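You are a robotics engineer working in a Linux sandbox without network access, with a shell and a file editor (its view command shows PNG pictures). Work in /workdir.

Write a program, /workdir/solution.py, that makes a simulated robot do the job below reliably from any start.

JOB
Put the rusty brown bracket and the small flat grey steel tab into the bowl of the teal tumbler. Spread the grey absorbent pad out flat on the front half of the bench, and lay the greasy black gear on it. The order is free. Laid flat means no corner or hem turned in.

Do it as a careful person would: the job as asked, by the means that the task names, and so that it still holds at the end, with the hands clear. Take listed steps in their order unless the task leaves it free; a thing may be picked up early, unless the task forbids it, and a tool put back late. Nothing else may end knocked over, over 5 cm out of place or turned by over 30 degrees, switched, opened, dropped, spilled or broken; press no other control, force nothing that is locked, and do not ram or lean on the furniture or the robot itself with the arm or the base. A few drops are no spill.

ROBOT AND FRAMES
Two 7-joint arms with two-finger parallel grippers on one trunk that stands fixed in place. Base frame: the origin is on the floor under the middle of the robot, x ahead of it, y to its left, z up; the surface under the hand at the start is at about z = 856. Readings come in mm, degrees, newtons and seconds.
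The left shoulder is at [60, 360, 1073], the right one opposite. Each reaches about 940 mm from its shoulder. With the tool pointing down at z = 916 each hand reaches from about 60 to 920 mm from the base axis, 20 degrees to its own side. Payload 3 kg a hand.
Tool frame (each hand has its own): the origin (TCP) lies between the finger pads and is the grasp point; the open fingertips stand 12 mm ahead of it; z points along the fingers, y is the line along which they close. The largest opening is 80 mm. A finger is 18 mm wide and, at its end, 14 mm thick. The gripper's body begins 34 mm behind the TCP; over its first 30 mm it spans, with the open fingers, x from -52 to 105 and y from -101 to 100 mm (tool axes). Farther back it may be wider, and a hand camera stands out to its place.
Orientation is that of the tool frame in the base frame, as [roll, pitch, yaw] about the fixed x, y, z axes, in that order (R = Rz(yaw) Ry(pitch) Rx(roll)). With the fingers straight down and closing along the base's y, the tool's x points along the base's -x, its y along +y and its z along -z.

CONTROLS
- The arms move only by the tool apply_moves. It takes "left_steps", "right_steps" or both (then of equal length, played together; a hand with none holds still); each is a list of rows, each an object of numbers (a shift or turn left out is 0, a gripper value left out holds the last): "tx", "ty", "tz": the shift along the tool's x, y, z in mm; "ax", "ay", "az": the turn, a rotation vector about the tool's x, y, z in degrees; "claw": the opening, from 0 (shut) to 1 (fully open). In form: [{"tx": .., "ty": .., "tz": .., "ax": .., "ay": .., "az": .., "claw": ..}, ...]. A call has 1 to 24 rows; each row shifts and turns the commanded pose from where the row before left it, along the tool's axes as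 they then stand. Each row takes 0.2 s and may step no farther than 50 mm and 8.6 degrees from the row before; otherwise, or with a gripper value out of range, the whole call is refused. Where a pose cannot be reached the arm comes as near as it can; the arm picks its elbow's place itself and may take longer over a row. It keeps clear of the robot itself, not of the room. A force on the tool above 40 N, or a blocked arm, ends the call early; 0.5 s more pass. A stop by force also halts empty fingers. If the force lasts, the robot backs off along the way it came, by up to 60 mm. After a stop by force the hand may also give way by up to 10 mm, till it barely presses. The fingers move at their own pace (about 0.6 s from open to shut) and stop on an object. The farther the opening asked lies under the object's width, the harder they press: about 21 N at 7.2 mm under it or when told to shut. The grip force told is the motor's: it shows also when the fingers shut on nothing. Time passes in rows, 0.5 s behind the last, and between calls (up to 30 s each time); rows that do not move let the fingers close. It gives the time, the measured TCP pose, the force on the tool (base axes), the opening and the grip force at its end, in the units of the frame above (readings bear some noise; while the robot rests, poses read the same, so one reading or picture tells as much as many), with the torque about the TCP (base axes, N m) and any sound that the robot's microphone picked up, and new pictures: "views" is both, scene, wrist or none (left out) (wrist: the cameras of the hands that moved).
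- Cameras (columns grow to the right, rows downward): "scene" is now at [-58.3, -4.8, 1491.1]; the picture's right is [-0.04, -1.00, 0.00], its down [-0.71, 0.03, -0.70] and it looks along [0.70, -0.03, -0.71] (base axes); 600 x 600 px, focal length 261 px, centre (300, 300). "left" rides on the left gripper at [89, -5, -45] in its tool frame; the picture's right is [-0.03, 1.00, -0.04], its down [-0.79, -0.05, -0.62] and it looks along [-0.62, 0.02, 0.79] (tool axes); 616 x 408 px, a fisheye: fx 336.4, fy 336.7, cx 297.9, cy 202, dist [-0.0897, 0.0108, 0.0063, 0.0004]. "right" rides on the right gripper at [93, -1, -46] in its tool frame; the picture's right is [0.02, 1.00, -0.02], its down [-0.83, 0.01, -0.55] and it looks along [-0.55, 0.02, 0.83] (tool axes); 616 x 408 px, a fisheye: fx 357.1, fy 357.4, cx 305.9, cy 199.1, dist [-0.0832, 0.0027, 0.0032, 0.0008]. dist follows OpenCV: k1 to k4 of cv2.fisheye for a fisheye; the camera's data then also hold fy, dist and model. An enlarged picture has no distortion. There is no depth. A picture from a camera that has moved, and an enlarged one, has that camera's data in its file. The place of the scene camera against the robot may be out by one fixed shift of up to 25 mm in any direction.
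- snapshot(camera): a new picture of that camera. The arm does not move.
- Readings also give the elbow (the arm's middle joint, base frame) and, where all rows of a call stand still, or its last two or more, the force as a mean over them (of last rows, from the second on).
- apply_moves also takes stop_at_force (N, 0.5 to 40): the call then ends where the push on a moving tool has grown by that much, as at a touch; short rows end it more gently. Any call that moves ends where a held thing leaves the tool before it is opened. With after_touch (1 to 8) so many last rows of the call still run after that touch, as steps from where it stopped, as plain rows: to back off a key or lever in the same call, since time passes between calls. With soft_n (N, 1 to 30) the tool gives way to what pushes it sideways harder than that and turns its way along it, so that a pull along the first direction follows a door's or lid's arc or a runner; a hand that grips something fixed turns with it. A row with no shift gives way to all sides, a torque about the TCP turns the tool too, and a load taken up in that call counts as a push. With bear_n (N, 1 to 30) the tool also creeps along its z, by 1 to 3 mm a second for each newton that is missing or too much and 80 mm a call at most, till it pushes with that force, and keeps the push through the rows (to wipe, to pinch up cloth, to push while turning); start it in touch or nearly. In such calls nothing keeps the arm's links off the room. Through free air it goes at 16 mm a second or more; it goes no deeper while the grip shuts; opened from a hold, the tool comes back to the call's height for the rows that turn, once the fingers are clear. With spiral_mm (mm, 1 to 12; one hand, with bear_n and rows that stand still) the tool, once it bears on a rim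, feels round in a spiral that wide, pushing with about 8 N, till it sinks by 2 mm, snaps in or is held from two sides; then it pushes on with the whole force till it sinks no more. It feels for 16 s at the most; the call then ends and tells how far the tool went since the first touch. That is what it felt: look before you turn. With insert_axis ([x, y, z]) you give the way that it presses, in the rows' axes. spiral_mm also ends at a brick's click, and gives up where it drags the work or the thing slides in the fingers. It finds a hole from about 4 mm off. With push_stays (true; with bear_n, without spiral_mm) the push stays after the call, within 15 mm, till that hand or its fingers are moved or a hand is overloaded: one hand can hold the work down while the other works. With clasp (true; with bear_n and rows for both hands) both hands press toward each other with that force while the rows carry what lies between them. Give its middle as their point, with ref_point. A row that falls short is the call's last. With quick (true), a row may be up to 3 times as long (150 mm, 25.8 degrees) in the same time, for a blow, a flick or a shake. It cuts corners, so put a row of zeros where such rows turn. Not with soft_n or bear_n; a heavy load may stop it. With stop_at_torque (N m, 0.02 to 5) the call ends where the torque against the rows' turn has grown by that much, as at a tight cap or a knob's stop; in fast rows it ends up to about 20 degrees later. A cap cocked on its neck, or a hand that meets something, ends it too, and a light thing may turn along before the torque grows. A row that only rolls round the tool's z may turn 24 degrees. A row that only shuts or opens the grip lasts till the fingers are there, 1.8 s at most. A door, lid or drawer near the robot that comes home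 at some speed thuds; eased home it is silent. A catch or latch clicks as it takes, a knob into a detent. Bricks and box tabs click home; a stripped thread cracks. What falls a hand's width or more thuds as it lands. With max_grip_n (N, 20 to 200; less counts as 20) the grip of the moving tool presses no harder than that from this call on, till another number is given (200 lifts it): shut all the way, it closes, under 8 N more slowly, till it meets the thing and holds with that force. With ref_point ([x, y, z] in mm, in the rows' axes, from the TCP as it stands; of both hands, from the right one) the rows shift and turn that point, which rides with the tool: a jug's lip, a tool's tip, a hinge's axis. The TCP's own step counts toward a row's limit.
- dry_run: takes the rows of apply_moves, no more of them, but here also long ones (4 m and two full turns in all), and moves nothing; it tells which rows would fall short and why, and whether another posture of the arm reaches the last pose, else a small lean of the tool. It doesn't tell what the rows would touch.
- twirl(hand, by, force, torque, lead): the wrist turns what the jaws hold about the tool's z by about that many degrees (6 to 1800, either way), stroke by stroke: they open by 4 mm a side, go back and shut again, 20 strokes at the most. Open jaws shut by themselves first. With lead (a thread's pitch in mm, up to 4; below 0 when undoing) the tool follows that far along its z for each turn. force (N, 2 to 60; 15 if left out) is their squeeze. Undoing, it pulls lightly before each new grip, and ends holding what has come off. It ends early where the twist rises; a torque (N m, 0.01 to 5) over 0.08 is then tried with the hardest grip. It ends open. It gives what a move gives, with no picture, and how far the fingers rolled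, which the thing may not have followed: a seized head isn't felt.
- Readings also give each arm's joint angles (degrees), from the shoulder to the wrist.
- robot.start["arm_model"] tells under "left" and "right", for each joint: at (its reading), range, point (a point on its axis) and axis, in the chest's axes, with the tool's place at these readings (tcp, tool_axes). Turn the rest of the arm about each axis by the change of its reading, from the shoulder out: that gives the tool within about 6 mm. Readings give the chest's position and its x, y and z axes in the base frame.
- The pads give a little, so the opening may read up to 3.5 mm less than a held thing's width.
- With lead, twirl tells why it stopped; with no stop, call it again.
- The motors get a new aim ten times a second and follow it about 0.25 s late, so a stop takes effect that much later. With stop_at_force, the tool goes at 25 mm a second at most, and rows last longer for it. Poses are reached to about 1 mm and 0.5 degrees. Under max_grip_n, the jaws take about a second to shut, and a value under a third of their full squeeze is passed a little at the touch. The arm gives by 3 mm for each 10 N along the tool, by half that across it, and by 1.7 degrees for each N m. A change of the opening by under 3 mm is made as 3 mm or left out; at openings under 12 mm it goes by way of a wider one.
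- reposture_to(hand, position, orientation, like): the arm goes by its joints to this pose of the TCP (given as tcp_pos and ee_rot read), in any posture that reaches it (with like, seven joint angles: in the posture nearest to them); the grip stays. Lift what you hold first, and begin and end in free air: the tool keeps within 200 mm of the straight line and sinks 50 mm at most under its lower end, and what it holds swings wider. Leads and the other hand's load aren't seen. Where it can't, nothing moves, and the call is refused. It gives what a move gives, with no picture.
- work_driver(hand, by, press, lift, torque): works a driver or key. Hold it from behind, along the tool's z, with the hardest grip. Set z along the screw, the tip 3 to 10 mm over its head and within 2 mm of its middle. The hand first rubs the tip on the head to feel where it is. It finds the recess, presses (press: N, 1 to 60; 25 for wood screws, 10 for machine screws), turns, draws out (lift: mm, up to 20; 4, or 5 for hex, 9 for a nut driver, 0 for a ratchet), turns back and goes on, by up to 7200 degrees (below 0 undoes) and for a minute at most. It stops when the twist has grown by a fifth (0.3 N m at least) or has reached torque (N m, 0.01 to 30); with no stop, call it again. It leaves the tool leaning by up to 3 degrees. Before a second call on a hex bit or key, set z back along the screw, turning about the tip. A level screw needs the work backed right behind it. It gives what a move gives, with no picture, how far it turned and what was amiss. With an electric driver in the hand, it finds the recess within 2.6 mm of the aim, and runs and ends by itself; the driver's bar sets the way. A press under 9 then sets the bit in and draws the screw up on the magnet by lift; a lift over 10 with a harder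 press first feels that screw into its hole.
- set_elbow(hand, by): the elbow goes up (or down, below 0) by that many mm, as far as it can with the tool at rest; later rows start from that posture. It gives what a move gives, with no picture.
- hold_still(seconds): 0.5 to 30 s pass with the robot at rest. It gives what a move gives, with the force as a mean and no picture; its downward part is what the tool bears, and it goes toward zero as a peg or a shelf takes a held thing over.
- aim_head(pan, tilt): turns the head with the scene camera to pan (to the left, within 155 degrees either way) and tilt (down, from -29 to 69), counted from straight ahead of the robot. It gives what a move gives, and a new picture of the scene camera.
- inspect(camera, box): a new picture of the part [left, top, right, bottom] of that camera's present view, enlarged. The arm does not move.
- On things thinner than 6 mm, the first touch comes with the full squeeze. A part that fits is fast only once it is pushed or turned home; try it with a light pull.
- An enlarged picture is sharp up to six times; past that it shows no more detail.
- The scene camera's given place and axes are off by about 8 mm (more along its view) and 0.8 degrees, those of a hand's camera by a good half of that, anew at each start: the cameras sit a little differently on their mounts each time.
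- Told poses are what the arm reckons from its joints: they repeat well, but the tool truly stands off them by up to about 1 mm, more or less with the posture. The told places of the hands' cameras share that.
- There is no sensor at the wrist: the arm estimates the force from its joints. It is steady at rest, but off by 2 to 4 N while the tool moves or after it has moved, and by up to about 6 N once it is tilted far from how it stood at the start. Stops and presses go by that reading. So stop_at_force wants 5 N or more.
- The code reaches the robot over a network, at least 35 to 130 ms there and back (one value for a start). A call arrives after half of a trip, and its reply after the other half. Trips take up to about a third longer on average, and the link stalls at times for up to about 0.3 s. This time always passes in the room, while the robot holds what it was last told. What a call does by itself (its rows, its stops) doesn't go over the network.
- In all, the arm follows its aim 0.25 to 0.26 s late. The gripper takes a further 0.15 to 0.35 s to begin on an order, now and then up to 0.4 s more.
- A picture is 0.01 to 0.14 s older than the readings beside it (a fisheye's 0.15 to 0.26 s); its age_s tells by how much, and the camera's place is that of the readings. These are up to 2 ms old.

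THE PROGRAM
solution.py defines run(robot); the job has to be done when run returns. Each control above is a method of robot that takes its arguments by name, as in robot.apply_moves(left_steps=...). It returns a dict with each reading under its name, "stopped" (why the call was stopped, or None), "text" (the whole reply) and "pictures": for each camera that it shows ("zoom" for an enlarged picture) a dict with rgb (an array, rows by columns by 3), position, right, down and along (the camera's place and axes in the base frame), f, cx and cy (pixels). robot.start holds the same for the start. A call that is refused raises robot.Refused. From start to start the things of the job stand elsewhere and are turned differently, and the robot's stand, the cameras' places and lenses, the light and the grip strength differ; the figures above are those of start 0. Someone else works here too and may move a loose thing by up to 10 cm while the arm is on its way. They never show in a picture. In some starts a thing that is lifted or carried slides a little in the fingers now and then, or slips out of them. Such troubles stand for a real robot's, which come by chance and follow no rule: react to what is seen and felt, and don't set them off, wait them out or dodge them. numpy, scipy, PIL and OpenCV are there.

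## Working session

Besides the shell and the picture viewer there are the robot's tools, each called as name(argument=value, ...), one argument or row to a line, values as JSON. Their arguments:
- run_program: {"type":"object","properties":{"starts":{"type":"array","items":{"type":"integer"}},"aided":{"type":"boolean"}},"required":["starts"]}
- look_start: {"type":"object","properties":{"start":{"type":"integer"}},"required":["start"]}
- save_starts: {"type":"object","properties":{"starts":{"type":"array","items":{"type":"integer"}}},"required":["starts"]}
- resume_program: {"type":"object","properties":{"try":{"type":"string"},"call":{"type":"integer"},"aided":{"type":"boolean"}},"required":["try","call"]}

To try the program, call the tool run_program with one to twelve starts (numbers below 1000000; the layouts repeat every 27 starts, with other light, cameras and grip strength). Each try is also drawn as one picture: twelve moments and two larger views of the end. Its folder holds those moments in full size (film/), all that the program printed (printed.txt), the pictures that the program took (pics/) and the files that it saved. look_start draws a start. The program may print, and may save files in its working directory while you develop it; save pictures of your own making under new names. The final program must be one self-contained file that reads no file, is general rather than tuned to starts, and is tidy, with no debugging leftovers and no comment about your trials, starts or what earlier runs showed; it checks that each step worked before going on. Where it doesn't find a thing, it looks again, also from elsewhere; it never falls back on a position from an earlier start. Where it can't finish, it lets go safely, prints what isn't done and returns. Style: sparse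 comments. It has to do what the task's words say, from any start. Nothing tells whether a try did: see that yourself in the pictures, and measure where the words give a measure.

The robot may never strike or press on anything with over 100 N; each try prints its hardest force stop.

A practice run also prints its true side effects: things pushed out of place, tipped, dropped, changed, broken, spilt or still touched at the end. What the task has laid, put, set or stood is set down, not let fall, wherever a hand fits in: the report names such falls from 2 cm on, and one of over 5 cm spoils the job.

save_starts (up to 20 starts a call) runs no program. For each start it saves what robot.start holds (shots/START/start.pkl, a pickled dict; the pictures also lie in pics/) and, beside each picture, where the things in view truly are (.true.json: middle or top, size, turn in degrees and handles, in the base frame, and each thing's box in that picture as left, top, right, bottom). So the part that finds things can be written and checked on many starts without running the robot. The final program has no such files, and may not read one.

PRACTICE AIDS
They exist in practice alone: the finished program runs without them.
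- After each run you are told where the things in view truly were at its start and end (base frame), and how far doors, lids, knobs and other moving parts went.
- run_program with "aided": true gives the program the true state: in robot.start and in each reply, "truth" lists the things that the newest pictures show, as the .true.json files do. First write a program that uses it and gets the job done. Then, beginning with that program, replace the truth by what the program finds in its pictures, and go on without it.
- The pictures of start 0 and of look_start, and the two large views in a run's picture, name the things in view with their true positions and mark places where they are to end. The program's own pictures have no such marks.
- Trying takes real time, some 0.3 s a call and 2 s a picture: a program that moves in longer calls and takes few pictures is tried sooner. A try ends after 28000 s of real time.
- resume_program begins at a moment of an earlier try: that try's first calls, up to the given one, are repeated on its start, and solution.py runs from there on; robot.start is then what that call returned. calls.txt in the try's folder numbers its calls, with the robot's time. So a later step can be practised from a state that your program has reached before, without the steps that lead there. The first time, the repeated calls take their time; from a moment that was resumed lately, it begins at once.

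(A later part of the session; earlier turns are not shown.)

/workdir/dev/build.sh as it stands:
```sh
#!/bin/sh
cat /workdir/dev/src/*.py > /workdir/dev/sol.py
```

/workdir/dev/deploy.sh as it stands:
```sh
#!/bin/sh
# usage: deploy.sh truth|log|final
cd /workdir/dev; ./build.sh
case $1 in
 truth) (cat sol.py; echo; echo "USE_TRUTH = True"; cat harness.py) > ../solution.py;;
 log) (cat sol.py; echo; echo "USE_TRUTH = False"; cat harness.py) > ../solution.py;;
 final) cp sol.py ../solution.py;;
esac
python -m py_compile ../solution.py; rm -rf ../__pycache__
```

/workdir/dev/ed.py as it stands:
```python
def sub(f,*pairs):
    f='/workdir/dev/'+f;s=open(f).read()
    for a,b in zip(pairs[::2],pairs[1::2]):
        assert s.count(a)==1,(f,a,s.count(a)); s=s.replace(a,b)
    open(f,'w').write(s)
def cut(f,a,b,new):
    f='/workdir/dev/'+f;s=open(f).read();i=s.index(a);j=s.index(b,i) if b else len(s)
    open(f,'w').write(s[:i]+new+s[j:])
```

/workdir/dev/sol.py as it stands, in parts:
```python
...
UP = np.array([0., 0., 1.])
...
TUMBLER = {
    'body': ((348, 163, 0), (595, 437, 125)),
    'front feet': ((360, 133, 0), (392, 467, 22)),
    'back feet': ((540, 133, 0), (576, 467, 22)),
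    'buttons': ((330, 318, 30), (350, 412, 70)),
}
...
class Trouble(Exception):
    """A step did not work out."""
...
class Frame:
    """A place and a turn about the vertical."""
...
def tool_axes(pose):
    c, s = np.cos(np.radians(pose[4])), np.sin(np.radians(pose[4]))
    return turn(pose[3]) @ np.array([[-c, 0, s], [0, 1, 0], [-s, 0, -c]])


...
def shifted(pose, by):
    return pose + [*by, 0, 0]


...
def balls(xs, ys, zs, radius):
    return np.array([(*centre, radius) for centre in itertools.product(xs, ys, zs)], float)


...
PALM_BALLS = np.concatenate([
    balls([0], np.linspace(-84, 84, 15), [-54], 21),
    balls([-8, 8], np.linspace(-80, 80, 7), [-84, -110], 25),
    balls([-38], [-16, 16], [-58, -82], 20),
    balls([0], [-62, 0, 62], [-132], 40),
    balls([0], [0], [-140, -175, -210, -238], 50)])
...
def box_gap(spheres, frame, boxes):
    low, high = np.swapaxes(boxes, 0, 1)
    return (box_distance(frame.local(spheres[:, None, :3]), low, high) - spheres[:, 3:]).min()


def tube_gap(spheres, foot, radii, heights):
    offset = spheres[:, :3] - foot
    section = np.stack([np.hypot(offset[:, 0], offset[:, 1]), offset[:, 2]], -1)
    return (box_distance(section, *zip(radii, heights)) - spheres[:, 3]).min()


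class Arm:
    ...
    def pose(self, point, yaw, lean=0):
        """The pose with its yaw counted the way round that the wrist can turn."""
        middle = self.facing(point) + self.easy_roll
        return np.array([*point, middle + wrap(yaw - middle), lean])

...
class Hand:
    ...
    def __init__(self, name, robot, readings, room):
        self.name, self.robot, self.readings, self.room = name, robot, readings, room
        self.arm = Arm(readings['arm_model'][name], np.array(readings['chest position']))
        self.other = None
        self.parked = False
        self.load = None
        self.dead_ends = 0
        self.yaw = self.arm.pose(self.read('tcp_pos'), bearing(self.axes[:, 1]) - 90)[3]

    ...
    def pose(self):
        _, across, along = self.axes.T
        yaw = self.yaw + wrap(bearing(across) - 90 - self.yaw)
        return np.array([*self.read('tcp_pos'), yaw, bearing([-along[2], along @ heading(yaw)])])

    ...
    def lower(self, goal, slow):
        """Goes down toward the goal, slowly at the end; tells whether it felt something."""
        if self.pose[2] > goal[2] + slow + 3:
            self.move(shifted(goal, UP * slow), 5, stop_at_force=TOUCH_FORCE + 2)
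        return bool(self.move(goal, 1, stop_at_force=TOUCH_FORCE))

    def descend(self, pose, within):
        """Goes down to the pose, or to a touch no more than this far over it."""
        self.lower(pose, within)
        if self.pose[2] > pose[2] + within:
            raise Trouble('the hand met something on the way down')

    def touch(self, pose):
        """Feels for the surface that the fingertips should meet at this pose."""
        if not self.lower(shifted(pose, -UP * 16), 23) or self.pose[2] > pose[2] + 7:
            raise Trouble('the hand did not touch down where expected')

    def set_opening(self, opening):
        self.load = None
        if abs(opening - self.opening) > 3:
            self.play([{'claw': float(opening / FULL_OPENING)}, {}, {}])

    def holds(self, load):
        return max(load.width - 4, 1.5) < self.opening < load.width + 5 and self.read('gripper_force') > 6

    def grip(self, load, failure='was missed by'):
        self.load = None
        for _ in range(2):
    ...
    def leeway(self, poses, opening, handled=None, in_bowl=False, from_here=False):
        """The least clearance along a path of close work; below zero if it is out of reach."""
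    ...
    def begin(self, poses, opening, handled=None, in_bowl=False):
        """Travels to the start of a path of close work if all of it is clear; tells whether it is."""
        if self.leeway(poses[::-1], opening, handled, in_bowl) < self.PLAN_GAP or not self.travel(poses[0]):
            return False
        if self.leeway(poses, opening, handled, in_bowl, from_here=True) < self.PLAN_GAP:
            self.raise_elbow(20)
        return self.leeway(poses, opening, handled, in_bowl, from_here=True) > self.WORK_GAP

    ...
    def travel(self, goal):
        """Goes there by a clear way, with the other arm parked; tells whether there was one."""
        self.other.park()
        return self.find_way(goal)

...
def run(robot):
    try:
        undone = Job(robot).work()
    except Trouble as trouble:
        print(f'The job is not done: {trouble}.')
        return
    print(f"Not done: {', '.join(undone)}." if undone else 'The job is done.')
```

```bash
cd /workdir/dev; export OMP_NUM_THREADS=1 PYTHONDONTWRITEBYTECODE=1
mkdir -p /tmp/old; cp good_065.py /tmp/old/sol.py; cp fake.py lib.py /tmp/old/
python - <<'E'
from ed import sub
sub('src/10_head.py',"'body': ((348, 163, 0), (595, 437, 125)),","'body': ((340, 160, 0), (600, 440, 125)),",
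 "'buttons': ((330, 318, 30), (350, 412, 70)),","'buttons': ((322, 318, 30), (340, 410, 70)),")
sub('src/50_arm.py',"    balls([0], np.linspace(-84, 84, 15), [-54], 21),\n","    balls([0], np.linspace(-80, 80, 15), [-54], 21),\n    balls([-10, 10], [-92, 92], [-42], 8),\n")
E
./build.sh
(cd /tmp/old; timeout 550 python fake.py > /tmp/old.txt 2>&1) & timeout 550 python fake.py > /tmp/new.txt 2>&1; wait
f(){ paste - - < $1 | sed -E 's/The job is done.//; s/edge.h [0-9.]+ high [0-9]+( [lr]\[[^]]*\]){6}//; s/calls [0-9]+//'; }
paste -d'\n' <(f /tmp/old.txt) <(f /tmp/new.txt)
```

```text
0 	    cpu 7 sim 180  pics 19 q3 34 gap 11  l:bracket4/0 > 16[-48. -24.] l:tab29/0 > 16[-49.  57.] slide r:gear32/0 > 0
0 	    cpu 7 sim 180  pics 19 q3 34 gap 11  l:bracket4/0 > 16[-48. -24.] l:tab29/0 > 16[-49.  57.] slide r:gear32/0 > 0
1 	    cpu 8 sim 180  pics 19 q3 48 gap 11  l:bracket4/0 > 16[-51.  16.] l:tab29/0 > 16[-43. -71.] slide l:gear32/0 > 0
1 	    cpu 7 sim 180  pics 19 q3 48 gap 11  l:bracket4/0 > 16[-51.  16.] l:tab29/0 > 16[-43. -71.] slide l:gear32/0 > 0
2 	    cpu 10 sim 187  pics 19 q3 25 gap 11  l:bracket4/0 > 31[-51. -27.] l:tab29/0 > 36[-44.  60.] slide r:gear32/0 > 0
2 	    cpu 9 sim 187  pics 19 q3 25 gap 11  l:bracket4/0 > 31[-51. -27.] l:tab29/0 > 36[-44.  60.] slide r:gear32/0 > 0
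3 	    cpu 15 sim 234  pics 25 q3 15 gap 8  l:bracket4/0 > 16[-30.  45.] slide l:tab29/0 > 16[-78. -30.] r:gear32/0 > 0 slide r:gear32/0 > 0
3 	    cpu 16 sim 234  pics 25 q3 15 gap 8  l:bracket4/0 > 16[-30.  45.] slide l:tab29/0 > 16[-78. -30.] r:gear32/0 > 0 slide r:gear32/0 > 0
4 	    cpu 8 sim 212  pics 22 q3 157 gap 8 edge/h 0.77 high 310 l[-48 -0] ^ l[ 2 20] l[ 52 -15] l[-48  0] ^ l[ 2 20] l[ 52 -15] l:bracket4/12 > 16[-56.  17.] slide l:tab29/0 > 16[-43. -71.] slide l:gear32/0 > 0
4 	    cpu 10 sim 212  pics 22 q3 157 gap 8 edge/h 0.77 high 310 l[-48 -0] ^ l[ 2 20] l[ 52 -15] l[-48  0] ^ l[ 2 20] l[ 52 -15] l:bracket4/12 > 16[-56.  17.] slide l:tab29/0 > 16[-43. -71.] slide l:gear32/0 > 0
5 	    cpu 7 sim 186  pics 19 q3 49 gap 10 edge/h 0.79 high 310 ^ l[-50  0] l[-0 20] l[ 50 -15] l[-50  0] l[-0 20] l[ 50 -15] l:bracket4/0 > 16[-31. -44.] l:tab29/0 > 16[-70.  28.] slide l:gear32/0 > 0 ^
5 	    cpu 8 sim 186  pics 19 q3 49 gap 10 edge/h 0.79 high 310 ^ l[-50  0] l[-0 20] l[ 50 -15] l[-50  0] l[-0 20] l[ 50 -15] l:bracket4/0 > 16[-31. -44.] l:tab29/0 > 16[-70.  28.] slide l:gear32/0 > 0 ^
6 	    cpu 8 sim 186  pics 19 q3 27 gap 12 edge/h 0.76 high 310 ^ l[-53 -0] l[-3 20] l[ 47 -15] l[-53  0] l[-3 20] l[ 47 -15] l:bracket4/0 > 16[-50.  19.] l:tab29/0 > 16[-47. -69.] slide l:gear32/0 > 0
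6 	    cpu 8 sim 186  pics 19 q3 27 gap 12 edge/h 0.76 high 310 ^ l[-53 -0] l[-3 20] l[ 47 -15] l[-53  0] l[-3 20] l[ 47 -15] l:bracket4/0 > 16[-50.  19.] l:tab29/0 > 16[-47. -69.] slide l:gear32/0 > 0
7 	    cpu 14 sim 188  pics 19 q3 19 gap 8  l:bracket50/22 > 16[-77. -13.] l:tab29/0 > 21[-29.  69.] ^ slide r:gear32/22 > 22
7 	    cpu 15 sim 188  pics 19 q3 19 gap 8  l:bracket50/22 > 16[-77. -13.] l:tab29/0 > 21[-29.  69.] ^ slide r:gear32/22 > 22
8 	    cpu 10 sim 185  pics 19 q3 52 gap 14  l:bracket4/0 > 31[-63. -17.] l:tab29/0 > 41[-27.  61.] slide r:gear32/0 > 0
8 	    cpu 10 sim 185  pics 19 q3 52 gap 14  l:bracket4/0 > 31[-63. -17.] l:tab29/0 > 41[-27.  61.] slide r:gear32/0 > 0
9 	    cpu 8 sim 213  pics 22 q3 41 gap 9  l:bracket4/0 > 16[-31. -44.] l:tab29/0 > 16[-70.  28.] l:gear32/0 > 0 slide l:gear32/0 > 0
9 	    cpu 8 sim 213  pics 22 q3 41 gap 9  l:bracket4/0 > 16[-31. -44.] l:tab29/0 > 16[-70.  28.] l:gear32/0 > 0 slide l:gear32/0 > 0
10 	    cpu 7 sim 180  pics 19 q3 35 gap 8  l:bracket4/0 > 16[-49. -21.] l:tab29/0 > 16[-46.  60.] slide r:gear32/0 > 0
10 	    cpu 6 sim 180  pics 19 q3 35 gap 8  l:bracket4/0 > 16[-49. -21.] l:tab29/0 > 16[-46.  60.] slide r:gear32/0 > 0
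11 	    cpu 6 sim 182  pics 19 q3 48 gap 9  l:bracket4/0 > 16[-29. -45.] l:tab29/0 > 16[-71.  25.] slide ^ l:gear32/0 > 0
11 	    cpu 8 sim 182  pics 19 q3 48 gap 9  l:bracket4/0 > 16[-29. -45.] l:tab29/0 > 16[-71.  25.] slide ^ l:gear32/0 > 0
12 	    cpu 7 sim 191  pics 19 q3 23 gap 12  l:bracket4/0 > 16[-48. -23.] l:tab29/0 > 16[-48.  58.] slide r:gear32/0 > 0
12 	    cpu 6 sim 191  pics 19 q3 23 gap 12  l:bracket4/0 > 16[-48. -23.] l:tab29/0 > 16[-48.  58.] slide r:gear32/0 > 0
13 	    cpu 11 sim 204  pics 22 q3 31 gap 10 edge/h 0.79 high 310 ^ r[-49  0] r[ 1 20] r[ 51 -15] r[-49 -0] r[ 1 20] r[ 51 -15] r:bracket4/0 > 31[-45.  22.] slide r:tab29/0 > 36[-37. -55.] slide r:gear32/0 > 0
13 	    cpu 11 sim 204  pics 22 q3 31 gap 10 edge/h 0.79 high 310 ^ r[-49  0] r[ 1 20] r[ 51 -15] r[-49 -0] r[ 1 20] r[ 51 -15] r:bracket4/0 > 31[-45.  22.] slide r:tab29/0 > 36[-37. -55.] slide r:gear32/0 > 0
14 	    cpu 9 sim 188  pics 19 q3 48 gap 12 edge/h 0.79 high 310 ^ l[-52  0] l[-2 20] r[ 48 -15] l[-52  0] l[-2 20] l[ 48 -15] l:bracket4/0 > 16[-49.  22.] l:tab29/0 > 16[-51. -66.] slide l:gear32/0 > 0 ^
14 	    cpu 8 sim 188  pics 19 q3 48 gap 12 edge/h 0.79 high 310 ^ l[-52  0] l[-2 20] r[ 48 -15] l[-52  0] l[-2 20] l[ 48 -15] l:bracket4/0 > 16[-49.  22.] l:tab29/0 > 16[-51. -66.] slide l:gear32/0 > 0 ^
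15 	    cpu 6 sim 184  pics 19 q3 68 gap 9 edge/h 0.61 high 310 ^ l[-50  0] l[ 0 20] l[ 50 -15] l[-50  0] l[ 0 20] l[ 50 -15] l:bracket4/0 > 16[-31. -44.] l:tab29/0 > 16[-70.  27.] slide l:gear32/0 > 0 ^
15 	    cpu 6 sim 184  pics 19 q3 68 gap 9 edge/h 0.61 high 310 ^ l[-50  0] l[ 0 20] l[ 50 -15] l[-50  0] l[ 0 20] l[ 50 -15] l:bracket4/0 > 16[-31. -44.] l:tab29/0 > 16[-70.  27.] slide l:gear32/0 > 0 ^
16 	    cpu 18 sim 202  pics 22 q3 58 gap 7 edge/h 0.79 high 310 ^ r[-49 -0] r[ 1 20] r[ 51 -15] r[-49 -0] r[ 1 20] r[ 51 -15] r:bracket4/0 > 26[-24. -44.] slide r:tab29/0 > 26[-79.  25.] slide r:gear32/0 > 0 ^
16 	    cpu 16 sim 202  pics 22 q3 58 gap 7 edge/h 0.79 high 310 ^ r[-49 -0] r[ 1 20] r[ 51 -15] r[-49 -0] r[ 1 20] r[ 51 -15] r:bracket4/0 > 26[-24. -44.] slide r:tab29/0 > 26[-79.  25.] slide r:gear32/0 > 0 ^
17 	    cpu 6 sim 186  pics 19 q3 30 gap 10  l:bracket4/0 > 16[-50. -20.] l:tab29/0 > 16[-49.  67.] slide r:gear32/0 > 0
17 	    cpu 6 sim 186  pics 19 q3 30 gap 10  l:bracket4/0 > 16[-50. -20.] l:tab29/0 > 16[-49.  67.] slide r:gear32/0 > 0
18 	    cpu 8 sim 206  pics 22 q3 46 gap 7  l:bracket4/0 > 16[-49.  21.] slide l:tab29/0 > 16[-45. -60.] slide l:gear32/0 > 0
18 	    cpu 8 sim 206  pics 22 q3 46 gap 7  l:bracket4/0 > 16[-49.  21.] slide l:tab29/0 > 16[-45. -60.] slide l:gear32/0 > 0
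19 	    cpu 3 sim 172  pics 19 q3 35 gap 9  r:bracket4/0 > 26[-24. -45.] r:tab29/0 > 26[-78.  28.] slide r:gear32/0 > 0
19 	    cpu 5 sim 172  pics 19 q3 35 gap 9  r:bracket4/0 > 26[-24. -45.] r:tab29/0 > 26[-78.  28.] slide r:gear32/0 > 0
20 	    cpu 7 sim 176  pics 19 q3 27 gap 7  l:bracket4/0 > 16[-49.  21.] l:tab29/0 > 16[-46. -60.] slide l:gear32/0 > 0
20 	    cpu 7 sim 176  pics 19 q3 27 gap 7  l:bracket4/0 > 16[-49.  21.] l:tab29/0 > 16[-46. -60.] slide l:gear32/0 > 0
21 	    cpu 7 sim 181  pics 19 q3 45 gap 7  l:bracket4/0 > 16[-32. -43.] l:tab29/0 > 16[-70.  28.] slide l:gear32/0 > 0
21 	    cpu 7 sim 181  pics 19 q3 45 gap 7  l:bracket4/0 > 16[-32. -43.] l:tab29/0 > 16[-70.  28.] slide l:gear32/0 > 0
22 	    cpu 8 sim 182  pics 19 q3 23 gap 12  l:bracket4/0 > 16[-35.  40.] l:tab29/0 > 16[-67. -34.] slide r:gear32/0 > 0
22 	    cpu 7 sim 182  pics 19 q3 23 gap 12  l:bracket4/0 > 16[-35.  40.] l:tab29/0 > 16[-67. -34.] slide r:gear32/0 > 0
23 	    cpu 9 sim 209  pics 22 q3 132 gap 12 edge/h 0.79 high 310 r[-50  0] ^ r[-0 20] r[ 50 -15] ^ r[-50 -0] r[-0 20] r[ 50 -15] r:bracket4/0 > 16[-48.  24.] slide ^ r:tab29/0 > 16[-49. -57.] slide r:gear32/0 > 0 ^
23 	    cpu 10 sim 209  pics 22 q3 132 gap 12 edge/h 0.79 high 310 r[-50  0] ^ r[-0 20] r[ 50 -15] ^ r[-50 -0] r[-0 20] r[ 50 -15] r:bracket4/0 > 16[-48.  24.] slide ^ r:tab29/0 > 16[-49. -57.] slide r:gear32/0 > 0 ^
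24 	    cpu 15 sim 205  pics 22 q3 23 gap 7  l:bracket4/0 > 26[-34.  58.] slide l:tab29/0 > 31[-70. -27.] slide r:gear32/0 > 0
24 	    cpu 17 sim 205  pics 22 q3 23 gap 7  l:bracket4/0 > 26[-34.  58.] slide l:tab29/0 > 31[-70. -27.] slide r:gear32/0 > 0
25 	    cpu 6 sim 187  pics 19 q3 29 gap 10  l:bracket4/0 > 16[-49. -23.] l:tab29/0 > 16[-47.  59.] slide r:gear32/0 > 0
25 	    cpu 5 sim 187  pics 19 q3 29 gap 10  l:bracket4/0 > 16[-49. -23.] l:tab29/0 > 16[-47.  59.] slide r:gear32/0 > 0
26 	    cpu 7 sim 189  pics 19 q3 48 gap 11 edge/h 0.79 high 310 ^ l[-49 -0] l[ 1 20] r[ 51 -15] l[-49  0] l[ 1 20] l[ 51 -15] l:bracket4/12 > 16[-34. -47.] l:tab29/0 > 16[-70.  28.] slide l:gear32/0 > 0
26 	    cpu 6 sim 189  pics 19 q3 48 gap 11 edge/h 0.79 high 310 ^ l[-49 -0] l[ 1 20] r[ 51 -15] l[-49  0] l[ 1 20] l[ 51 -15] l:bracket4/12 > 16[-34. -47.] l:tab29/0 > 16[-70.  28.] slide l:gear32/0 > 0
```

```bash
cd /workdir/dev; export OMP_NUM_THREADS=1 PYTHONDONTWRITEBYTECODE=1; grep -n "path" lib.py; diff sol.py good_065.py
python - <<'E'
from ed import sub
sub('src/60_motion.py',
"        self.dead_ends = 0\n        self.yaw","        self.dead_ends, self.blocked = 0, []\n        self.yaw",
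'''        self.lower(pose, within)
        if self.pose[2] > pose[2] + within:
            raise Trouble('the hand met something on the way down')

    def touch(self, pose):
        """Feels for the surface that the fingertips should meet at this pose."""
        if not self.lower(shifted(pose, -UP * 16), 23) or self.pose[2] > pose[2] + 7:
            raise Trouble('the hand did not touch down where expected')
''','''        self.lower(pose, within)
        self.check_arrival(pose, within)

    def touch(self, pose):
        """Feels for the surface that the fingertips should meet at this pose."""
        if not self.lower(shifted(pose, -UP * 16), 23):
            raise Trouble('the hand did not touch down where expected')
        self.check_arrival(pose, 7)

    def check_arrival(self, pose, within):
        if self.pose[2] > pose[2] + within:
            self.blocked.append(pose)
            raise Trouble('the hand met something on the way down')

    def has_given_up(self, pose):
        """Whether the hand has twice been blocked on its way to much the same pose."""
        return sum(np.linalg.norm(pose[:3] - other[:3]) < 15 and abs(pose[3] - other[3]) < 25
                   for other in self.blocked) >= 2
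''',
'''        if self.leeway(poses[::-1], opening, handled, in_bowl) < self.PLAN_GAP or not self.travel(poses[0]):
            return False
''','''        if any(map(self.has_given_up, poses)):
            return False
        if self.leeway(poses[::-1], opening, handled, in_bowl) < self.PLAN_GAP or not self.travel(poses[0]):
            return False
''')
E
./build.sh
timeout 560 python stress.py 11 > /tmp/s1.txt 2>&1 & timeout 560 python stress.py 12 > /tmp/s2.txt 2>&1; wait; cat /tmp/s1.txt /tmp/s2.txt | cut -c1-600
```

```text
3:sys.path.insert(0,'/workdir/dev')
31c31
<     'body': ((340, 160, 0), (600, 440, 125)),
---
>     'body': ((348, 163, 0), (595, 437, 125)),
34c34
<     'buttons': ((322, 318, 30), (340, 410, 70)),
---
>     'buttons': ((330, 318, 30), (350, 412, 70)),
598,599c598
<     balls([0], np.linspace(-80, 80, 15), [-54], 21),
<     balls([-10, 10], [-92, 92], [-42], 8),
---
>     balls([0], np.linspace(-84, 84, 15), [-54], 21),
11 0 cpu 19 sim 384 gap 8 ok 
11 1 cpu 11 sim 241 gap 8 ok 
11 2 cpu 12 sim 220 gap 11 ok 
11 3 cpu 24 sim 251 gap 10 ok 
11 4 cpu 15 sim 386 gap 10 ok 
11 5 cpu 8 sim 194 gap 10 ok 
11 6 cpu 12 sim 313 gap 12 ok 
11 7 cpu 15 sim 219 gap 7 {'Setback (bracket in the bowl): the bracket was missed by the fingers.': 1} !bracket[191. 216.] l:bracket4/22 l:bracket4/22 > 22 l:bracket4/0 > 16[-53.  -9.] l:tab29/0 > 21[-33.  76.] ^ slide r:gear32/22 > 22
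11 8 cpu 26 sim 355 gap 6 ok 
11 9 cpu 19 sim 383 gap 9 ok 
11 10 cpu 10 sim 272 gap 7 ok 
11 11 cpu 9 sim 199 gap 9 ok 
11 12 cpu 8 sim 225 gap 12 ok 
11 13 cpu 26 sim 379 gap 7 ok 
11 14 cpu 14 sim 363 gap 12 ok 
11 15 cpu 18 sim 383 gap 7 ok 
11 16 cpu 18 sim 202 gap 7 ok 
11 17 cpu 29 sim 473 gap 9 ok 
11 18 cpu 18 sim 319 gap 7 ok 
11 19 cpu 15 sim 346 gap 9 ok 
11 20 cpu 19 sim 347 gap 7 ok 
11 21 cpu 11 sim 363 gap 7 ok 
11 22 cpu 7 sim 223 gap 12 ok 
11 23 cpu 14 sim 288 gap 14 ok 
11 24 cpu 20 sim 265 gap 9 ok 
11 25 cpu 22 sim 350 gap 9 ok 
11 26 cpu 15 sim 270 gap 11 ok 
12 0 cpu 13 sim 281 gap 12 ok 
12 1 cpu 9 sim 209 gap 8 ok 
12 2 cpu 40 sim 384 gap 11 ok 
12 3 cpu 20 sim 292 gap 8 ok 
12 4 cpu 20 sim 327 gap 10 ok 
12 5 cpu 18 sim 288 gap 10 ok 
12 6 cpu 20 sim 303 gap 8 ok 
12 7 cpu 14 sim 225 gap 7 ok 
12 8 cpu 10 sim 236 gap 14 ok 
12 9 cpu 15 sim 383 gap 8 ok 
12 10 cpu 7 sim 213 gap 8 ok 
12 11 cpu 15 sim 266 gap 8 ok 
12 12 cpu 17 sim 365 gap 12 ok 
12 13 cpu 22 sim 313 gap 9 ok 
12 14 cpu 10 sim 221 gap 12 ok 
12 15 cpu 18 sim 297 gap 7 ok 
12 16 cpu 36 sim 362 gap 7 ok 
12 17 cpu 13 sim 294 gap 7 {'Setback (bracket in the bowl): the bracket was missed by the fingers.': 1} l:bracket4/0 !bracket[272. 247.] slide slide !bracket[270. 147.] l:tab29/0 l:tab29/0 > 0 l:bracket4/0 > 16[-50. -20.] l:tab29/0 !tab[154. 213.] slide slide l:tab29/0 > 16[-49.  67.] slide r:gear32/0 !gear[150.  33.] slide slide r:gear32/0 > 0
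12 18 cpu 10 sim 327 gap 7 ok 
12 19 cpu 8 sim 296 gap 9 ok 
12 20 cpu 12 sim 250 gap 10 ok 
12 21 cpu 17 sim 334 gap 7 ok 
12 22 cpu 13 sim 246 gap 8 ok 
12 23 cpu 16 sim 295 gap 9 ok 
12 24 cpu 15 sim 222 gap 7 ok 
12 25 cpu 16 sim 310 gap 9 ok 
12 26 cpu 27 sim 430 gap 7 ok 
```

```bash
cd /workdir/dev; export OMP_NUM_THREADS=1 PYTHONDONTWRITEBYTECODE=1; python - <<'E'
from sol import *
C=[(267.3,202.5,50.8,-48,22),(267.5,129.4,52.1,-48,22),(254.3,128.6,35.4,-48,0),(239.3,190.2,34.3,-90,0),(240.6,158.5,35.2,-70,0),(281.5,118.7,34.8,-25,0),(275,129.8,34.1,-48,35),(255,261.3,34.6,48,0),(268.4,261,34,48,22),(271.2,219.5,91.5,-48,22),(251.3,228.2,118.8,-48,0),(251.6,228.2,170.2,-48,0),(234.5,299.5,119.6,-90,0),(282.4,300,120.1,0,0),(287.5,300.6,49.8,0,0),(385.5,59.5,45.7,0,0),(306.5,170.7,22.4,0,20),(319.5,122.4,18.6,60,10)]
b=Frame([0,0,0])
for p in map(np.array,C):
    g=PALM_BALLS; W=np.column_stack([p[:3]+g[:,:3]@tool_axes(p).T,g[:,3]])
    print(p,round(box_gap(W,b,[TUMBLER['body']]),1),round(tube_gap(W,np.array([469.5,299.5,0]),(-134,134),(168,250)),1))
E
./deploy.sh log
```

```text
[267.3 202.5  50.8 -48.   22. ] 0.7 9.6
[267.5 129.4  52.1 -48.   22. ] 0.5 30.9
[254.3 128.6  35.4 -48.    0. ] -4.1 39.0
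[239.3 190.2  34.3 -90.    0. ] -4.3 26.6
[240.6 158.5  35.2 -70.    0. ] -3.5 34.5
[281.5 118.7  34.8 -25.    0. ] -7.6 30.2
[275.  129.8  34.1 -48.   35. ] -0.7 41.8
[255.  261.3  34.6  48.    0. ] -4.8 12.3
[268.4 261.   34.   48.   22. ] -0.4 48.2
[271.2 219.5  91.5 -48.   22. ] 2.3 -3.8
[251.3 228.2 118.8 -48.    0. ] 30.3 -3.8
[251.6 228.2 170.2 -48.    0. ] 80.2 -3.7
[234.5 299.5 119.6 -90.    0. ] 31.0 -3.8
[282.4 300.  120.1   0.    0. ] 36.6 -4.1
[287.5 300.6  49.8   0.    0. ] -5.5 -2.0
[385.5  59.5  45.7   0.    0. ] -4.0 19.9
[306.5 170.7  22.4   0.   20. ] -2.4 47.3
[319.5 122.4  18.6  60.   10. ] 1.5 72.6
```

run_program(
  starts=[7024,7,26,24,16,3,13,18],
)

```text
start 7024: the program ran to its end; ended at 266 s after 103 calls; force stops 0; side effects: none; picture: runs/071_start7024/film.png
truly, at the start (base frame, mm): rusty bracket middle [592.0, 557.0, 889.0], turned 134.0 degrees; burred tab middle [595.0, 732.0, 871.0], turned -70.0 degrees; absorbent pad middle [778.0, 415.0, 871.0], its own corners [[884.0, 321.0, 870.0], [892.0, 496.0, 870.0], [675.0, 506.0, 870.0], [668.0, 329.0, 870.0]], 100% lying open; cleaning bench top [502.0, 369.0, 869.0], turned -87.0 degrees; greasy gear middle [524.0, -18.0, 883.0], turned -105.0 degrees
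truly, at the end (base frame, mm): rusty bracket middle [747.0, 697.0, 1084.0], turned 167.0 degrees; absorbent pad middle [494.0, 398.0, 871.0], its own corners [[601.0, 304.0, 870.0], [609.0, 479.0, 870.0], [392.0, 489.0, 870.0], [385.0, 314.0, 870.0]], 100% lying open; cleaning bench top [502.0, 369.0, 869.0], turned -87.0 degrees; greasy gear middle [495.0, 399.0, 884.0], turned -105.0 degrees
truly, parts that move: tumbler stop button slides from 0 (shut) to 5 (open) mm: -0 at the start, -0 to -0 on the way, -0 at the end; tumbler start button slides from 0 (shut) to 5 (open) mm: -0 at the start, -0 to -0 on the way, -0 at the end; tumbler bowl slides from -6 (shut) to 6 (open) mm: 0 at the start, 0 to 0 on the way, -0 at the end
The job is done.

start 7: the program ran to its end; ended at 285 s after 107 calls; force stops 0; side effects: none; picture: runs/071_start7/film.png
truly, at the start (base frame, mm): rusty bracket middle [674.0, 312.0, 873.0], turned 149.0 degrees; tumbler bowl top [776.0, 493.0, 1048.0], turned -51.0 degrees; burred tab middle [533.0, 297.0, 854.0], turned -18.0 degrees; absorbent pad middle [920.0, 264.0, 854.0], its own corners [[1062.0, 251.0, 853.0], [964.0, 397.0, 853.0], [784.0, 277.0, 853.0], [882.0, 131.0, 853.0]], 100% lying open; cleaning bench top [725.0, 64.0, 853.0], turned -51.0 degrees; greasy gear middle [932.0, -277.0, 867.0], turned -138.0 degrees
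truly, at the end (base frame, mm): rusty bracket middle [728.0, 435.0, 1068.0], turned 137.0 degrees; absorbent pad middle [701.0, 88.0, 854.0], its own corners [[842.0, 74.0, 853.0], [747.0, 220.0, 853.0], [565.0, 102.0, 853.0], [662.0, -45.0, 853.0]], 100% lying open; cleaning bench top [725.0, 64.0, 853.0], turned -51.0 degrees; greasy gear middle [700.0, 88.0, 867.0], turned -135.0 degrees; clip jar middle [723.0, 665.0, 1472.0], turned -59.0 degrees
truly, parts that move: tumbler stop button slides from 0 (shut) to 5 (open) mm: -0 at the start, -0 to -0 on the way, -0 at the end; tumbler start button slides from 0 (shut) to 5 (open) mm: -0 at the start, -0 to -0 on the way, -0 at the end; tumbler bowl slides from -6 (shut) to 6 (open) mm: 0 at the start, 0 to 0 on the way, -0 at the end
Setback (tab in the bowl): the tab was missed by the fingers.
The job is done.

start 26: the program ran to its end; ended at 234 s after 92 calls; force stops 0; side effects: none; picture: runs/071_start26/film.png
truly, at the start (base frame, mm): rusty bracket middle [620.0, 490.0, 889.0], turned -126.0 degrees; tumbler bowl top [810.0, 587.0, 1064.0], turned -89.0 degrees; burred tab middle [480.0, 589.0, 870.0], turned -170.0 degrees; absorbent pad middle [782.0, 318.0, 870.0], its own corners [[885.0, 220.0, 869.0], [899.0, 395.0, 869.0], [683.0, 413.0, 869.0], [669.0, 237.0, 869.0]], 100% lying open; cleaning bench top [505.0, 282.0, 869.0], turned -89.0 degrees; greasy gear middle [433.0, -212.0, 883.0], turned 63.0 degrees
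truly, at the end (base frame, mm): absorbent pad middle [499.0, 312.0, 870.0], its own corners [[601.0, 213.0, 869.0], [616.0, 388.0, 869.0], [400.0, 406.0, 869.0], [385.0, 231.0, 869.0]], 100% lying open; cleaning bench top [505.0, 282.0, 869.0], turned -89.0 degrees; greasy gear middle [499.0, 313.0, 884.0], turned 63.0 degrees
truly, parts that move: tumbler stop button slides from 0 (shut) to 5 (open) mm: -0 at the start, -0 to -0 on the way, -0 at the end; tumbler start button slides from 0 (shut) to 5 (open) mm: -0 at the start, -0 to -0 on the way, -0 at the end; tumbler bowl slides from -6 (shut) to 6 (open) mm: 0 at the start, 0 to 0 on the way, -0 at the end
The job is done.

start 24: the program ran to its end; ended at 270 s after 103 calls; force stops 0; side effects: none; picture: runs/071_start24/film.png
truly, at the start (base frame, mm): rusty bracket middle [598.0, 23.0, 886.0], turned -36.0 degrees; tumbler bowl top [912.0, 20.0, 1061.0], turned -94.0 degrees; burred tab middle [741.0, -22.0, 868.0], turned 18.0 degrees; absorbent pad middle [861.0, -245.0, 868.0], its own corners [[955.0, -351.0, 867.0], [984.0, -178.0, 867.0], [770.0, -142.0, 867.0], [741.0, -316.0, 867.0]], 100% lying open; cleaning bench top [581.0, -257.0, 866.0], turned -94.0 degrees; greasy gear middle [516.0, -699.0, 880.0], turned -31.0 degrees
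truly, at the end (base frame, mm): rusty bracket middle [880.0, 81.0, 1081.0], turned -38.0 degrees; tumbler bowl top [912.0, 20.0, 1061.0], turned -94.0 degrees; burred tab middle [841.0, -2.0, 1063.0], turned -10.0 degrees; absorbent pad middle [578.0, -225.0, 868.0], its own corners [[672.0, -332.0, 867.0], [701.0, -159.0, 867.0], [488.0, -123.0, 867.0], [459.0, -296.0, 867.0]], 100% lying open; cleaning bench top [581.0, -257.0, 866.0], turned -94.0 degrees; greasy gear middle [577.0, -224.0, 881.0], turned -30.0 degrees
truly, parts that move: tumbler stop button slides from 0 (shut) to 5 (open) mm: -0 at the start, -0 to -0 on the way, -0 at the end; tumbler start button slides from 0 (shut) to 5 (open) mm: -0 at the start, -0 to -0 on the way, -0 at the end; tumbler bowl slides from -6 (shut) to 6 (open) mm: 0 at the start, 0 to 0 on the way, 0 at the end
The job is done.

start 16: the program ran to its end; ended at 264 s after 102 calls; force stops 0; side effects: none; picture: runs/071_start16/film.png
truly, at the start (base frame, mm): rusty bracket middle [602.0, -203.0, 877.0], turned -146.0 degrees; tumbler bowl top [937.0, -145.0, 1052.0], turned -97.0 degrees; burred tab middle [775.0, -50.0, 858.0], turned -32.0 degrees; absorbent pad middle [873.0, -407.0, 858.0], its own corners [[963.0, -518.0, 857.0], [1000.0, -347.0, 857.0], [788.0, -300.0, 857.0], [751.0, -473.0, 857.0]], 100% lying open; cleaning bench top [594.0, -406.0, 857.0], turned -97.0 degrees; greasy gear middle [519.0, -860.0, 871.0], turned -42.0 degrees
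truly, at the end (base frame, mm): rusty bracket middle [908.0, -188.0, 1072.0], turned -150.0 degrees; tumbler bowl top [937.0, -145.0, 1052.0], turned -97.0 degrees; burred tab middle [865.0, -111.0, 1053.0], turned -11.0 degrees; absorbent pad middle [592.0, -373.0, 858.0], its own corners [[680.0, -484.0, 857.0], [719.0, -313.0, 857.0], [507.0, -266.0, 857.0], [469.0, -437.0, 857.0]], 100% lying open; cleaning bench top [594.0, -406.0, 857.0], turned -97.0 degrees; greasy gear middle [592.0, -373.0, 872.0], turned -42.0 degrees
truly, parts that move: tumbler stop button slides from 0 (shut) to 5 (open) mm: -0 at the start, -0 to -0 on the way, -0 at the end; tumbler start button slides from 0 (shut) to 5 (open) mm: -0 at the start, -0 to -0 on the way, -0 at the end; tumbler bowl slides from -6 (shut) to 6 (open) mm: 0 at the start, 0 to 0 on the way, 0 at the end
The job is done.

start 3: the program ran to its end; ended at 308 s after 128 calls; force stops 1, the hardest at 40 N; side effects: none; picture: runs/071_start3/film.png
truly, at the start (base frame, mm): rusty bracket middle [516.0, 372.0, 881.0], turned -53.0 degrees; tumbler bowl top [907.0, 187.0, 1056.0], turned -85.0 degrees; burred tab middle [716.0, 250.0, 863.0], turned -179.0 degrees; absorbent pad middle [899.0, -83.0, 863.0], its own corners [[1009.0, -172.0, 862.0], [1010.0, 3.0, 862.0], [794.0, 5.0, 862.0], [793.0, -172.0, 862.0]], 100% lying open; cleaning bench top [626.0, -139.0, 861.0], turned -85.0 degrees; greasy gear middle [547.0, -220.0, 875.0], turned -134.0 degrees
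truly, at the end (base frame, mm): rusty bracket middle [873.0, 231.0, 1076.0], turned -39.0 degrees; absorbent pad middle [617.0, -108.0, 863.0], its own corners [[726.0, -199.0, 862.0], [729.0, -24.0, 862.0], [512.0, -21.0, 862.0], [510.0, -196.0, 862.0]], 100% lying open; cleaning bench top [626.0, -139.0, 861.0], turned -85.0 degrees; greasy gear middle [614.0, -108.0, 876.0], turned -133.0 degrees
truly, parts that move: tumbler stop button slides from 0 (shut) to 5 (open) mm: -0 at the start, -0 to -0 on the way, -0 at the end; tumbler start button slides from 0 (shut) to 5 (open) mm: -0 at the start, -0 to -0 on the way, -0 at the end; tumbler bowl slides from -6 (shut) to 6 (open) mm: 0 at the start, 0 to 0 on the way, 0 at the end
The job is done.

start 13: the program ran to its end; ended at 260 s after 105 calls; force stops 0; side effects: none; picture: runs/071_start13/film.png
truly, at the start (base frame, mm): rusty bracket middle [603.0, -38.0, 878.0], turned 128.0 degrees; tumbler bowl top [942.0, -76.0, 1053.0], turned -90.0 degrees; burred tab middle [733.0, -19.0, 859.0], turned -77.0 degrees; absorbent pad middle [909.0, -345.0, 859.0], its own corners [[1010.0, -444.0, 858.0], [1027.0, -270.0, 858.0], [812.0, -248.0, 858.0], [794.0, -424.0, 858.0]], 100% lying open; cleaning bench top [631.0, -376.0, 858.0], turned -90.0 degrees; greasy gear middle [654.0, -812.0, 872.0], turned -179.0 degrees
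truly, at the end (base frame, mm): rusty bracket middle [894.0, -55.0, 1073.0], turned 2.0 degrees; tumbler bowl top [942.0, -76.0, 1053.0], turned -90.0 degrees; burred tab middle [906.0, -132.0, 1054.0], turned -136.0 degrees; absorbent pad middle [628.0, -343.0, 859.0], its own corners [[728.0, -444.0, 858.0], [747.0, -269.0, 858.0], [531.0, -246.0, 858.0], [513.0, -421.0, 858.0]], 100% lying open; cleaning bench top [631.0, -376.0, 858.0], turned -90.0 degrees; greasy gear middle [627.0, -342.0, 872.0], turned -179.0 degrees
truly, parts that move: tumbler stop button slides from 0 (shut) to 5 (open) mm: -0 at the start, -0 to -0 on the way, -0 at the end; tumbler start button slides from 0 (shut) to 5 (open) mm: -0 at the start, -0 to -0 on the way, -0 at the end; tumbler bowl slides from -6 (shut) to 6 (open) mm: 0 at the start, 0 to 0 on the way, -0 at the end
The job is done.

start 18: the program ran to its end; ended at 259 s after 103 calls; force stops 0; side effects: none; picture: runs/071_start18/film.png
truly, at the start (base frame, mm): rusty bracket middle [508.0, 379.0, 871.0], turned 11.0 degrees; tumbler bowl top [809.0, 607.0, 1046.0], turned -87.0 degrees; burred tab middle [603.0, 606.0, 852.0], turned -26.0 degrees; absorbent pad middle [792.0, 338.0, 852.0], its own corners [[899.0, 244.0, 851.0], [905.0, 420.0, 851.0], [689.0, 428.0, 851.0], [682.0, 252.0, 851.0]], 100% lying open; cleaning bench top [516.0, 290.0, 851.0], turned -87.0 degrees; greasy gear middle [445.0, -143.0, 865.0], turned -36.0 degrees
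truly, at the end (base frame, mm): rusty bracket middle [758.0, 625.0, 1066.0], turned -21.0 degrees; absorbent pad middle [509.0, 321.0, 852.0], its own corners [[615.0, 227.0, 851.0], [623.0, 402.0, 851.0], [407.0, 412.0, 851.0], [399.0, 236.0, 851.0]], 100% lying open; cleaning bench top [516.0, 290.0, 851.0], turned -87.0 degrees; greasy gear middle [509.0, 322.0, 865.0], turned -37.0 degrees
truly, parts that move: tumbler stop button slides from 0 (shut) to 5 (open) mm: -0 at the start, -0 to -0 on the way, -0 at the end; tumbler start button slides from 0 (shut) to 5 (open) mm: -0 at the start, -0 to -0 on the way, -0 at the end; tumbler bowl slides from -6 (shut) to 6 (open) mm: 0 at the start, 0 to 0 on the way, -0 at the end
The job is done.
```

```bash
cd /workdir/dev; ./deploy.sh final
```

```text
(no output)
```

```bash
cd /workdir/runs; grep -n "stopped" 071_start3/trace.txt | cut -c1-330; echo; grep -n -B8 -A6 "over 40\|above\|exceed" 071_start3/trace.txt | cut -c1-260 | head -60; echo ------; grep -n "note tab" 071_start7/trace.txt; awk '/note tab/{c++} c==2' 071_start7/trace.txt | head -14 | cut -c1-260
```

```text
53:92.6 l 24 {'stop_at_force': 6} [424.8 336.3 227.3] [-41.2  15.6] F [ 0.3  1.8 -0.1] w 3.9 q [  3  46  10  52   0  68 -27] ['stopped in row 20 (left hand): the force on the tool changed by as much as was asked; the commanded pose now l']
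68:119.9 l 24 {'stop_at_force': 6} [286.4 381.4  18.9] [ 0.2 21.8] F [ 0.7  0.1 -1.9] w 0.0 q [ 10  29  -2 116 -18  14  30] ['stopped in row 11 (left hand): the force on the tool changed by as much as was asked; the commanded pose now l']
87:149.4 l 24 {'stop_at_force': 6} [257.4 437.2  13.7] [-3.9 -0. ] F [-1.9 -1.9 -1.9] w 54.0 q [ -1  28   6 110  -4  42   9] ['stopped in row 10 (left hand): the force on the tool changed by as much as was asked; the commanded pose now l']
124:212.8 r 3  [  78.8 -159.8   27.9] [-0.2 -0. ] F [-1.7  0.6 -0.4] w 60.0 q [  7  10  -1 137   0  33   1] ['stops so far: 1, the hardest at 40 N', 'stopped in row 2 (right hand): the force on the tool passed its limit at 40 N (the readings are from after the']
140:235.9 r 24 {'stop_at_force': 6} [337.5  39.2  15.8] [0.  0.2] F [-1.5 -0.1 -0.3] w 0.0 q [21 60  0 54  0 66 15] ['stops so far: 1, the hardest at 40 N', 'stopped in row 10 (right hand): the force on the tool changed by as much as was asked; the commanded pose now ']

------
27:   note tab [3, 4, 5, 6, 7, 8] 1100 (array([158.1, 301.9,   0. ]), 162, array([0., 0.]), 'flat', '')  
55:   note tab [11] 14 (array([156.8, 303.7,   0. ]), 162, array([0., 0.]), 'flat', '')  
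71:   note tab [12, 13] 180 (array([ 79.2, 317.2,   0. ]), 163, array([0., 0.]), 'flat', '')  
75:   note tab [14] 14 (array([ 77.6, 317.6,   0. ]), 164, array([0., 0.]), 'flat', '')  
   note tab [11] 14 (array([156.8, 303.7,   0. ]), 162, array([0., 0.]), 'flat', '')  
115.0 l 3  [166.3 289.3  89.2] [-56.6  -0.1] F [ 0.   1.6 -0.3] w 53.6 q [ -1   2   9 137   0  41  -9] 
115.9 l 2  [164.9 291.   90.3] [-56.6  -0.1] F [ 0.   1.  -1.1] w 53.6 q [ -1   2   9 138   0  41  -9] 
119.7 l 16 {'stop_at_force': 8} [164.7 290.6  17.6] [-57.1  -0.1] F [-0.3 -0.5 -2.1] w 53.6 q [ -5  11  13 139  -5  30  -6] 
122.2 l 23 {'stop_at_force': 6} [164.5 290.4  11.7] [-57.1  -0.1] F [-1.1 -1.6 -1.1] w 53.6 q [ -5  12  13 139  -5  30  -6] ['stopped in row 10 (left hand): the force on the tool changed by as much as was asked; the commanded pose now l']
123.9 l 3  [164.5 290.4  11.7] [-57.1  -0.1] F [-1.2 -1.6 -1. ] w 0.0 q [ -5  12  13 139  -5  30  -6] 
125.1 l 3  [164.5 290.3  11.7] [-57.1  -0.1] F [-1.2 -1.6 -1. ] w 0.0 q [ -5  12  13 139  -5  30  -6] 
126.8 l 3  [164.5 290.4  11.7] [-57.1  -0.1] F [-1.2 -1.6 -1. ] w 54.4 q [ -5  12  13 139  -5  30  -6] 
128.4 l 5  [164.5 291.1  90.5] [-57.1  -0. ] F [ 0.7  1.8 -2.2] w 54.4 q [ -6   1  14 138   0  41 -10] 
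132.6 l 4  [157.1 297.  187.8] [-40.4  -4.8] F [ 1.2 -0.5  0.2] w 54.4 q [ -6  -7  13 130   2  62   5] 
134.1 l 3  [157.1 297.  187.6] [-40.1  -4.8] F [ 0.9 -0.5  0.2] w 80.0 q [ -6  -7  13 130   2  62   5] 
134.9 l 1 {'views': 'wrist'} [157.1 297.  187.6] [-40.1  -4.8] F [ 0.9 -0.5  0.3] w 80.0 q [ -6  -7  13 130   2  62   5] 
   view 12 left {}
138.2 l 13  [157.1 284.4 187.8] [40.2 -5. ] F [-1.3  1.1 -0.3] w 80.0 q [ -9  -8  16 132   9  56  82] 
```

```bash
cd /workdir/runs; sed -n 110,132p 071_start3/trace.txt | cut -c1-260; sed -n 58,74p 071_start3/trace.txt | cut -c1-220
```

```text
   note gear [19, 20] 300 (array([ 73.9, -75.4,   0. ]), 4, array([0., 0.]), 'flat', '')  
192.1 r 8  [ 73.2 -75.6  89.5] [-0.8  0.1] F [-0.2 -0.7 -1.1] w 80.1 q [ 13   3   3 135   0  42  12] 
192.9 r 1 {'views': 'wrist'} [ 73.3 -75.4  89.6] [-0.8  0.1] F [-0.1 -0.7 -1.2] w 80.1 q [ 13   3   3 135   0  42  12] 
   view 21 right {}
   note gear [21] 14 (array([ 76., -76.,   0.]), 5, array([0., 0.]), 'flat', '')  
194.7 r 3  [ 73.3 -75.4  89.6] [-1.3  0.1] F [-0.1 -0.3 -1.2] w 60.0 q [ 13   3   3 135   0  42  12] 
195.7 r 2  [ 76.5 -76.6  90. ] [-0.3 -0.4] F [-0.4 -0.6 -0.3] w 60.0 q [ 13   3   3 134  -1  43  12] 
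198.8 r 13 {'stop_at_force': 8} [ 76.  -76.7  33.5] [-0.3  0. ] F [-0.4 -1.5 -0.2] w 60.0 q [ 13  10   3 136  -1  34  11] 
201.0 r 8 {'stop_at_force': 6} [ 76.2 -75.3  27.9] [-0.3  0. ] F [ 0.3 -1.7  1.1] w 60.0 q [ 13  10   3 136  -1  34  12] 
202.7 r 3  [ 76.3 -75.   27.9] [-0.2 -0. ] F [-1.  -1.4  3.8] w 31.2 q [ 13  10   3 136  -1  34  12] 
204.3 r 5  [ 76.2 -75.3  64.4] [-0.2 -0. ] F [-1.2 -1.8 -5.3] w 31.2 q [ 13   6   3 135  -1  39  12] 
205.9 r 5  [  79.6 -161.1   65.3] [-0.2 -0. ] F [ 0.7 -0.2 -4.9] w 31.2 q [  7   5  -1 136   0  39   1] 
207.7 r 6 {'stop_at_force': 8} [  81.  -159.8   42.6] [-0.2 -0. ] F [-0.7 -0.1 -4.1] w 31.2 q [  7   8  -1 137   0  35   1] 
211.7 r 17 {'stop_at_force': 6} [  79.7 -159.6   28. ] [-0.2 -0. ] F [-1.9 -0.7 -1.8] w 31.2 q [  7  10  -1 137   0  33   1] 
212.8 r 3  [  78.8 -159.8   27.9] [-0.2 -0. ] F [-1.7  0.6 -0.4] w 60.0 q [  7  10  -1 137   0  33   1] ['stops so far: 1, the hardest at 40 N', 'stopped in row 2 (right hand): the force on the tool passed its limit at 40 N (the readings are from after the']
214.4 r 5  [  78.2 -159.6   90. ] [-0.2 -0. ] F [-0.4 -1.4 -0.3] w 60.3 q [  7   2  -1 136   0  42   2] ['stops so far: 1, the hardest at 40 N']
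216.4 r 7  [  72.6 -154.   188. ] [-40.1  -5. ] F [-0.1 -1.5 -1.2] w 60.3 q [  6  -5   0 128   4  62  39] ['stops so far: 1, the hardest at 40 N']
218.0 r 3  [  72.9 -154.1  188.3] [-40.   -5.1] F [-0.5 -1.3 -1.6] w 80.1 q [  6  -5   0 128   4  62  39] ['stops so far: 1, the hardest at 40 N']
218.8 r 1 {'views': 'wrist'} [  72.9 -154.1  188.3] [-40.  -5.] F [-0.6 -1.2 -1.6] w 80.1 q [  6  -5   0 128   4  62  39] ['stops so far: 1, the hardest at 40 N']
   view 22 right {}
222.0 r 13  [  72.6 -166.2  187.5] [40.  -4.9] F [-1.7  0.1 -0.1] w 80.1 q [  9  -5  -2 128  -4  62 -36] ['stops so far: 1, the hardest at 40 N']
222.8 r 1 {'views': 'wrist'} [  72.6 -166.3  187.5] [39.9 -4.9] F [-1.9  0.  -0.2] w 80.1 q [  9  -5  -2 128  -4  62 -36] ['stops so far: 1, the hardest at 40 N']
   view 23 right {}
100.2 l 1 {'views': 'wrist'} [397.6 360.  354.6] [-41.2  16.1] F [-0.3  0.8 -1. ] w 80.1 q [  3  46  10  34   0  87 -27] 
   view 13 left {}
   bowl bracket 13 [433.3 350.4 195. ] TRUE None
108.5 l 8  [245.8 260.2 355.2] [-41.2  16.2] F [ 0.1 -1.1 -0.3] w 80.1 q [  7  10  14  89   2  65 -17] 
110.7 l 8  [257.1 379.7  88.9] [-0.1 22.2] F [ 0.7  1.4 -0.2] w 80.1 q [ 10  17   0 123 -17  20  29] 
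111.5 l 1 {'views': 'wrist'} [257.1 379.6  89.3] [-0.2 22.2] F [ 0.5  1.  -0.2] w 80.1 q [ 10  17   0 123 -17  20  29] 
   view 14 left {}
   note tab [14] 14 (array([285.6, 379.2,   0. ]), 1, array([0., 0.]), 'flat', '')  
113.4 l 3  [257.1 379.6  89.3] [-0.2 22.2] F [0.2 1.  0. ] w 0.0 q [ 10  17   0 123 -17  20  29] 
117.2 l 16 {'stop_at_force': 8} [286.  381.5  25.1] [-0.2 22.2] F [ 0.8  0.7 -2.3] w 0.0 q [ 10  28  -2 117 -18  14  30] 
119.9 l 24 {'stop_at_force': 6} [286.4 381.4  18.9] [ 0.2 21.8] F [ 0.7  0.1 -1.9] w 0.0 q [ 10  29  -2 116 -18  14  30] ['stopped in row 11 (left hand): the force on the tool changed by as much as was asked; the command
125.3 l 24 {'bear_n': 6, 'insert_axis': [0.37136783555023484, 1.1102230246251565e-16, 0.9284858268809134]} [245.9 437.   18.7] [ 0.1 22.1] F [ 3.1 -2.3  7.3] w 0.0 q [  5  23  -2 128 -18   8  26] 
126.2 l 2 {'bear_n': 6, 'insert_axis': [0.37136783555023484, 1.1102230246251565e-16, 0.9284858268809134]} [244.1 440.3  18.7] [ 0.2 22. ] F [ 2.6 -1.5  5.4] w 0.0 q [  5  22  -2 128 -18   8  26] 
127.8 l 5  [214.8 440.9  85.7] [ 0.2 22.1] F [ 0.3  0.6 -1.6] w 0.0 q [  4  10   1 134 -15  14  23] 
130.0 l 8  [232.3 446.6 188.2] [-39.9  -5.4] F [ 1.2 -0.8  0. ] w 0.0 q [ -4  13  10 104  -5  68 -27] 
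131.8 l 3  [233.  446.6 188.1] [-39.8  -5.4] F [ 0.9 -0.1  0.3] w 80.1 q [ -4  13  10 104  -5  68 -27] 
132.5 l 1 {'views': 'wrist'} [233.  446.6 188.1] [-39.8  -5.4] F [ 1.  -0.3  0.2] w 80.1 q [ -4  13  10 104  -5  68 -27] 
```

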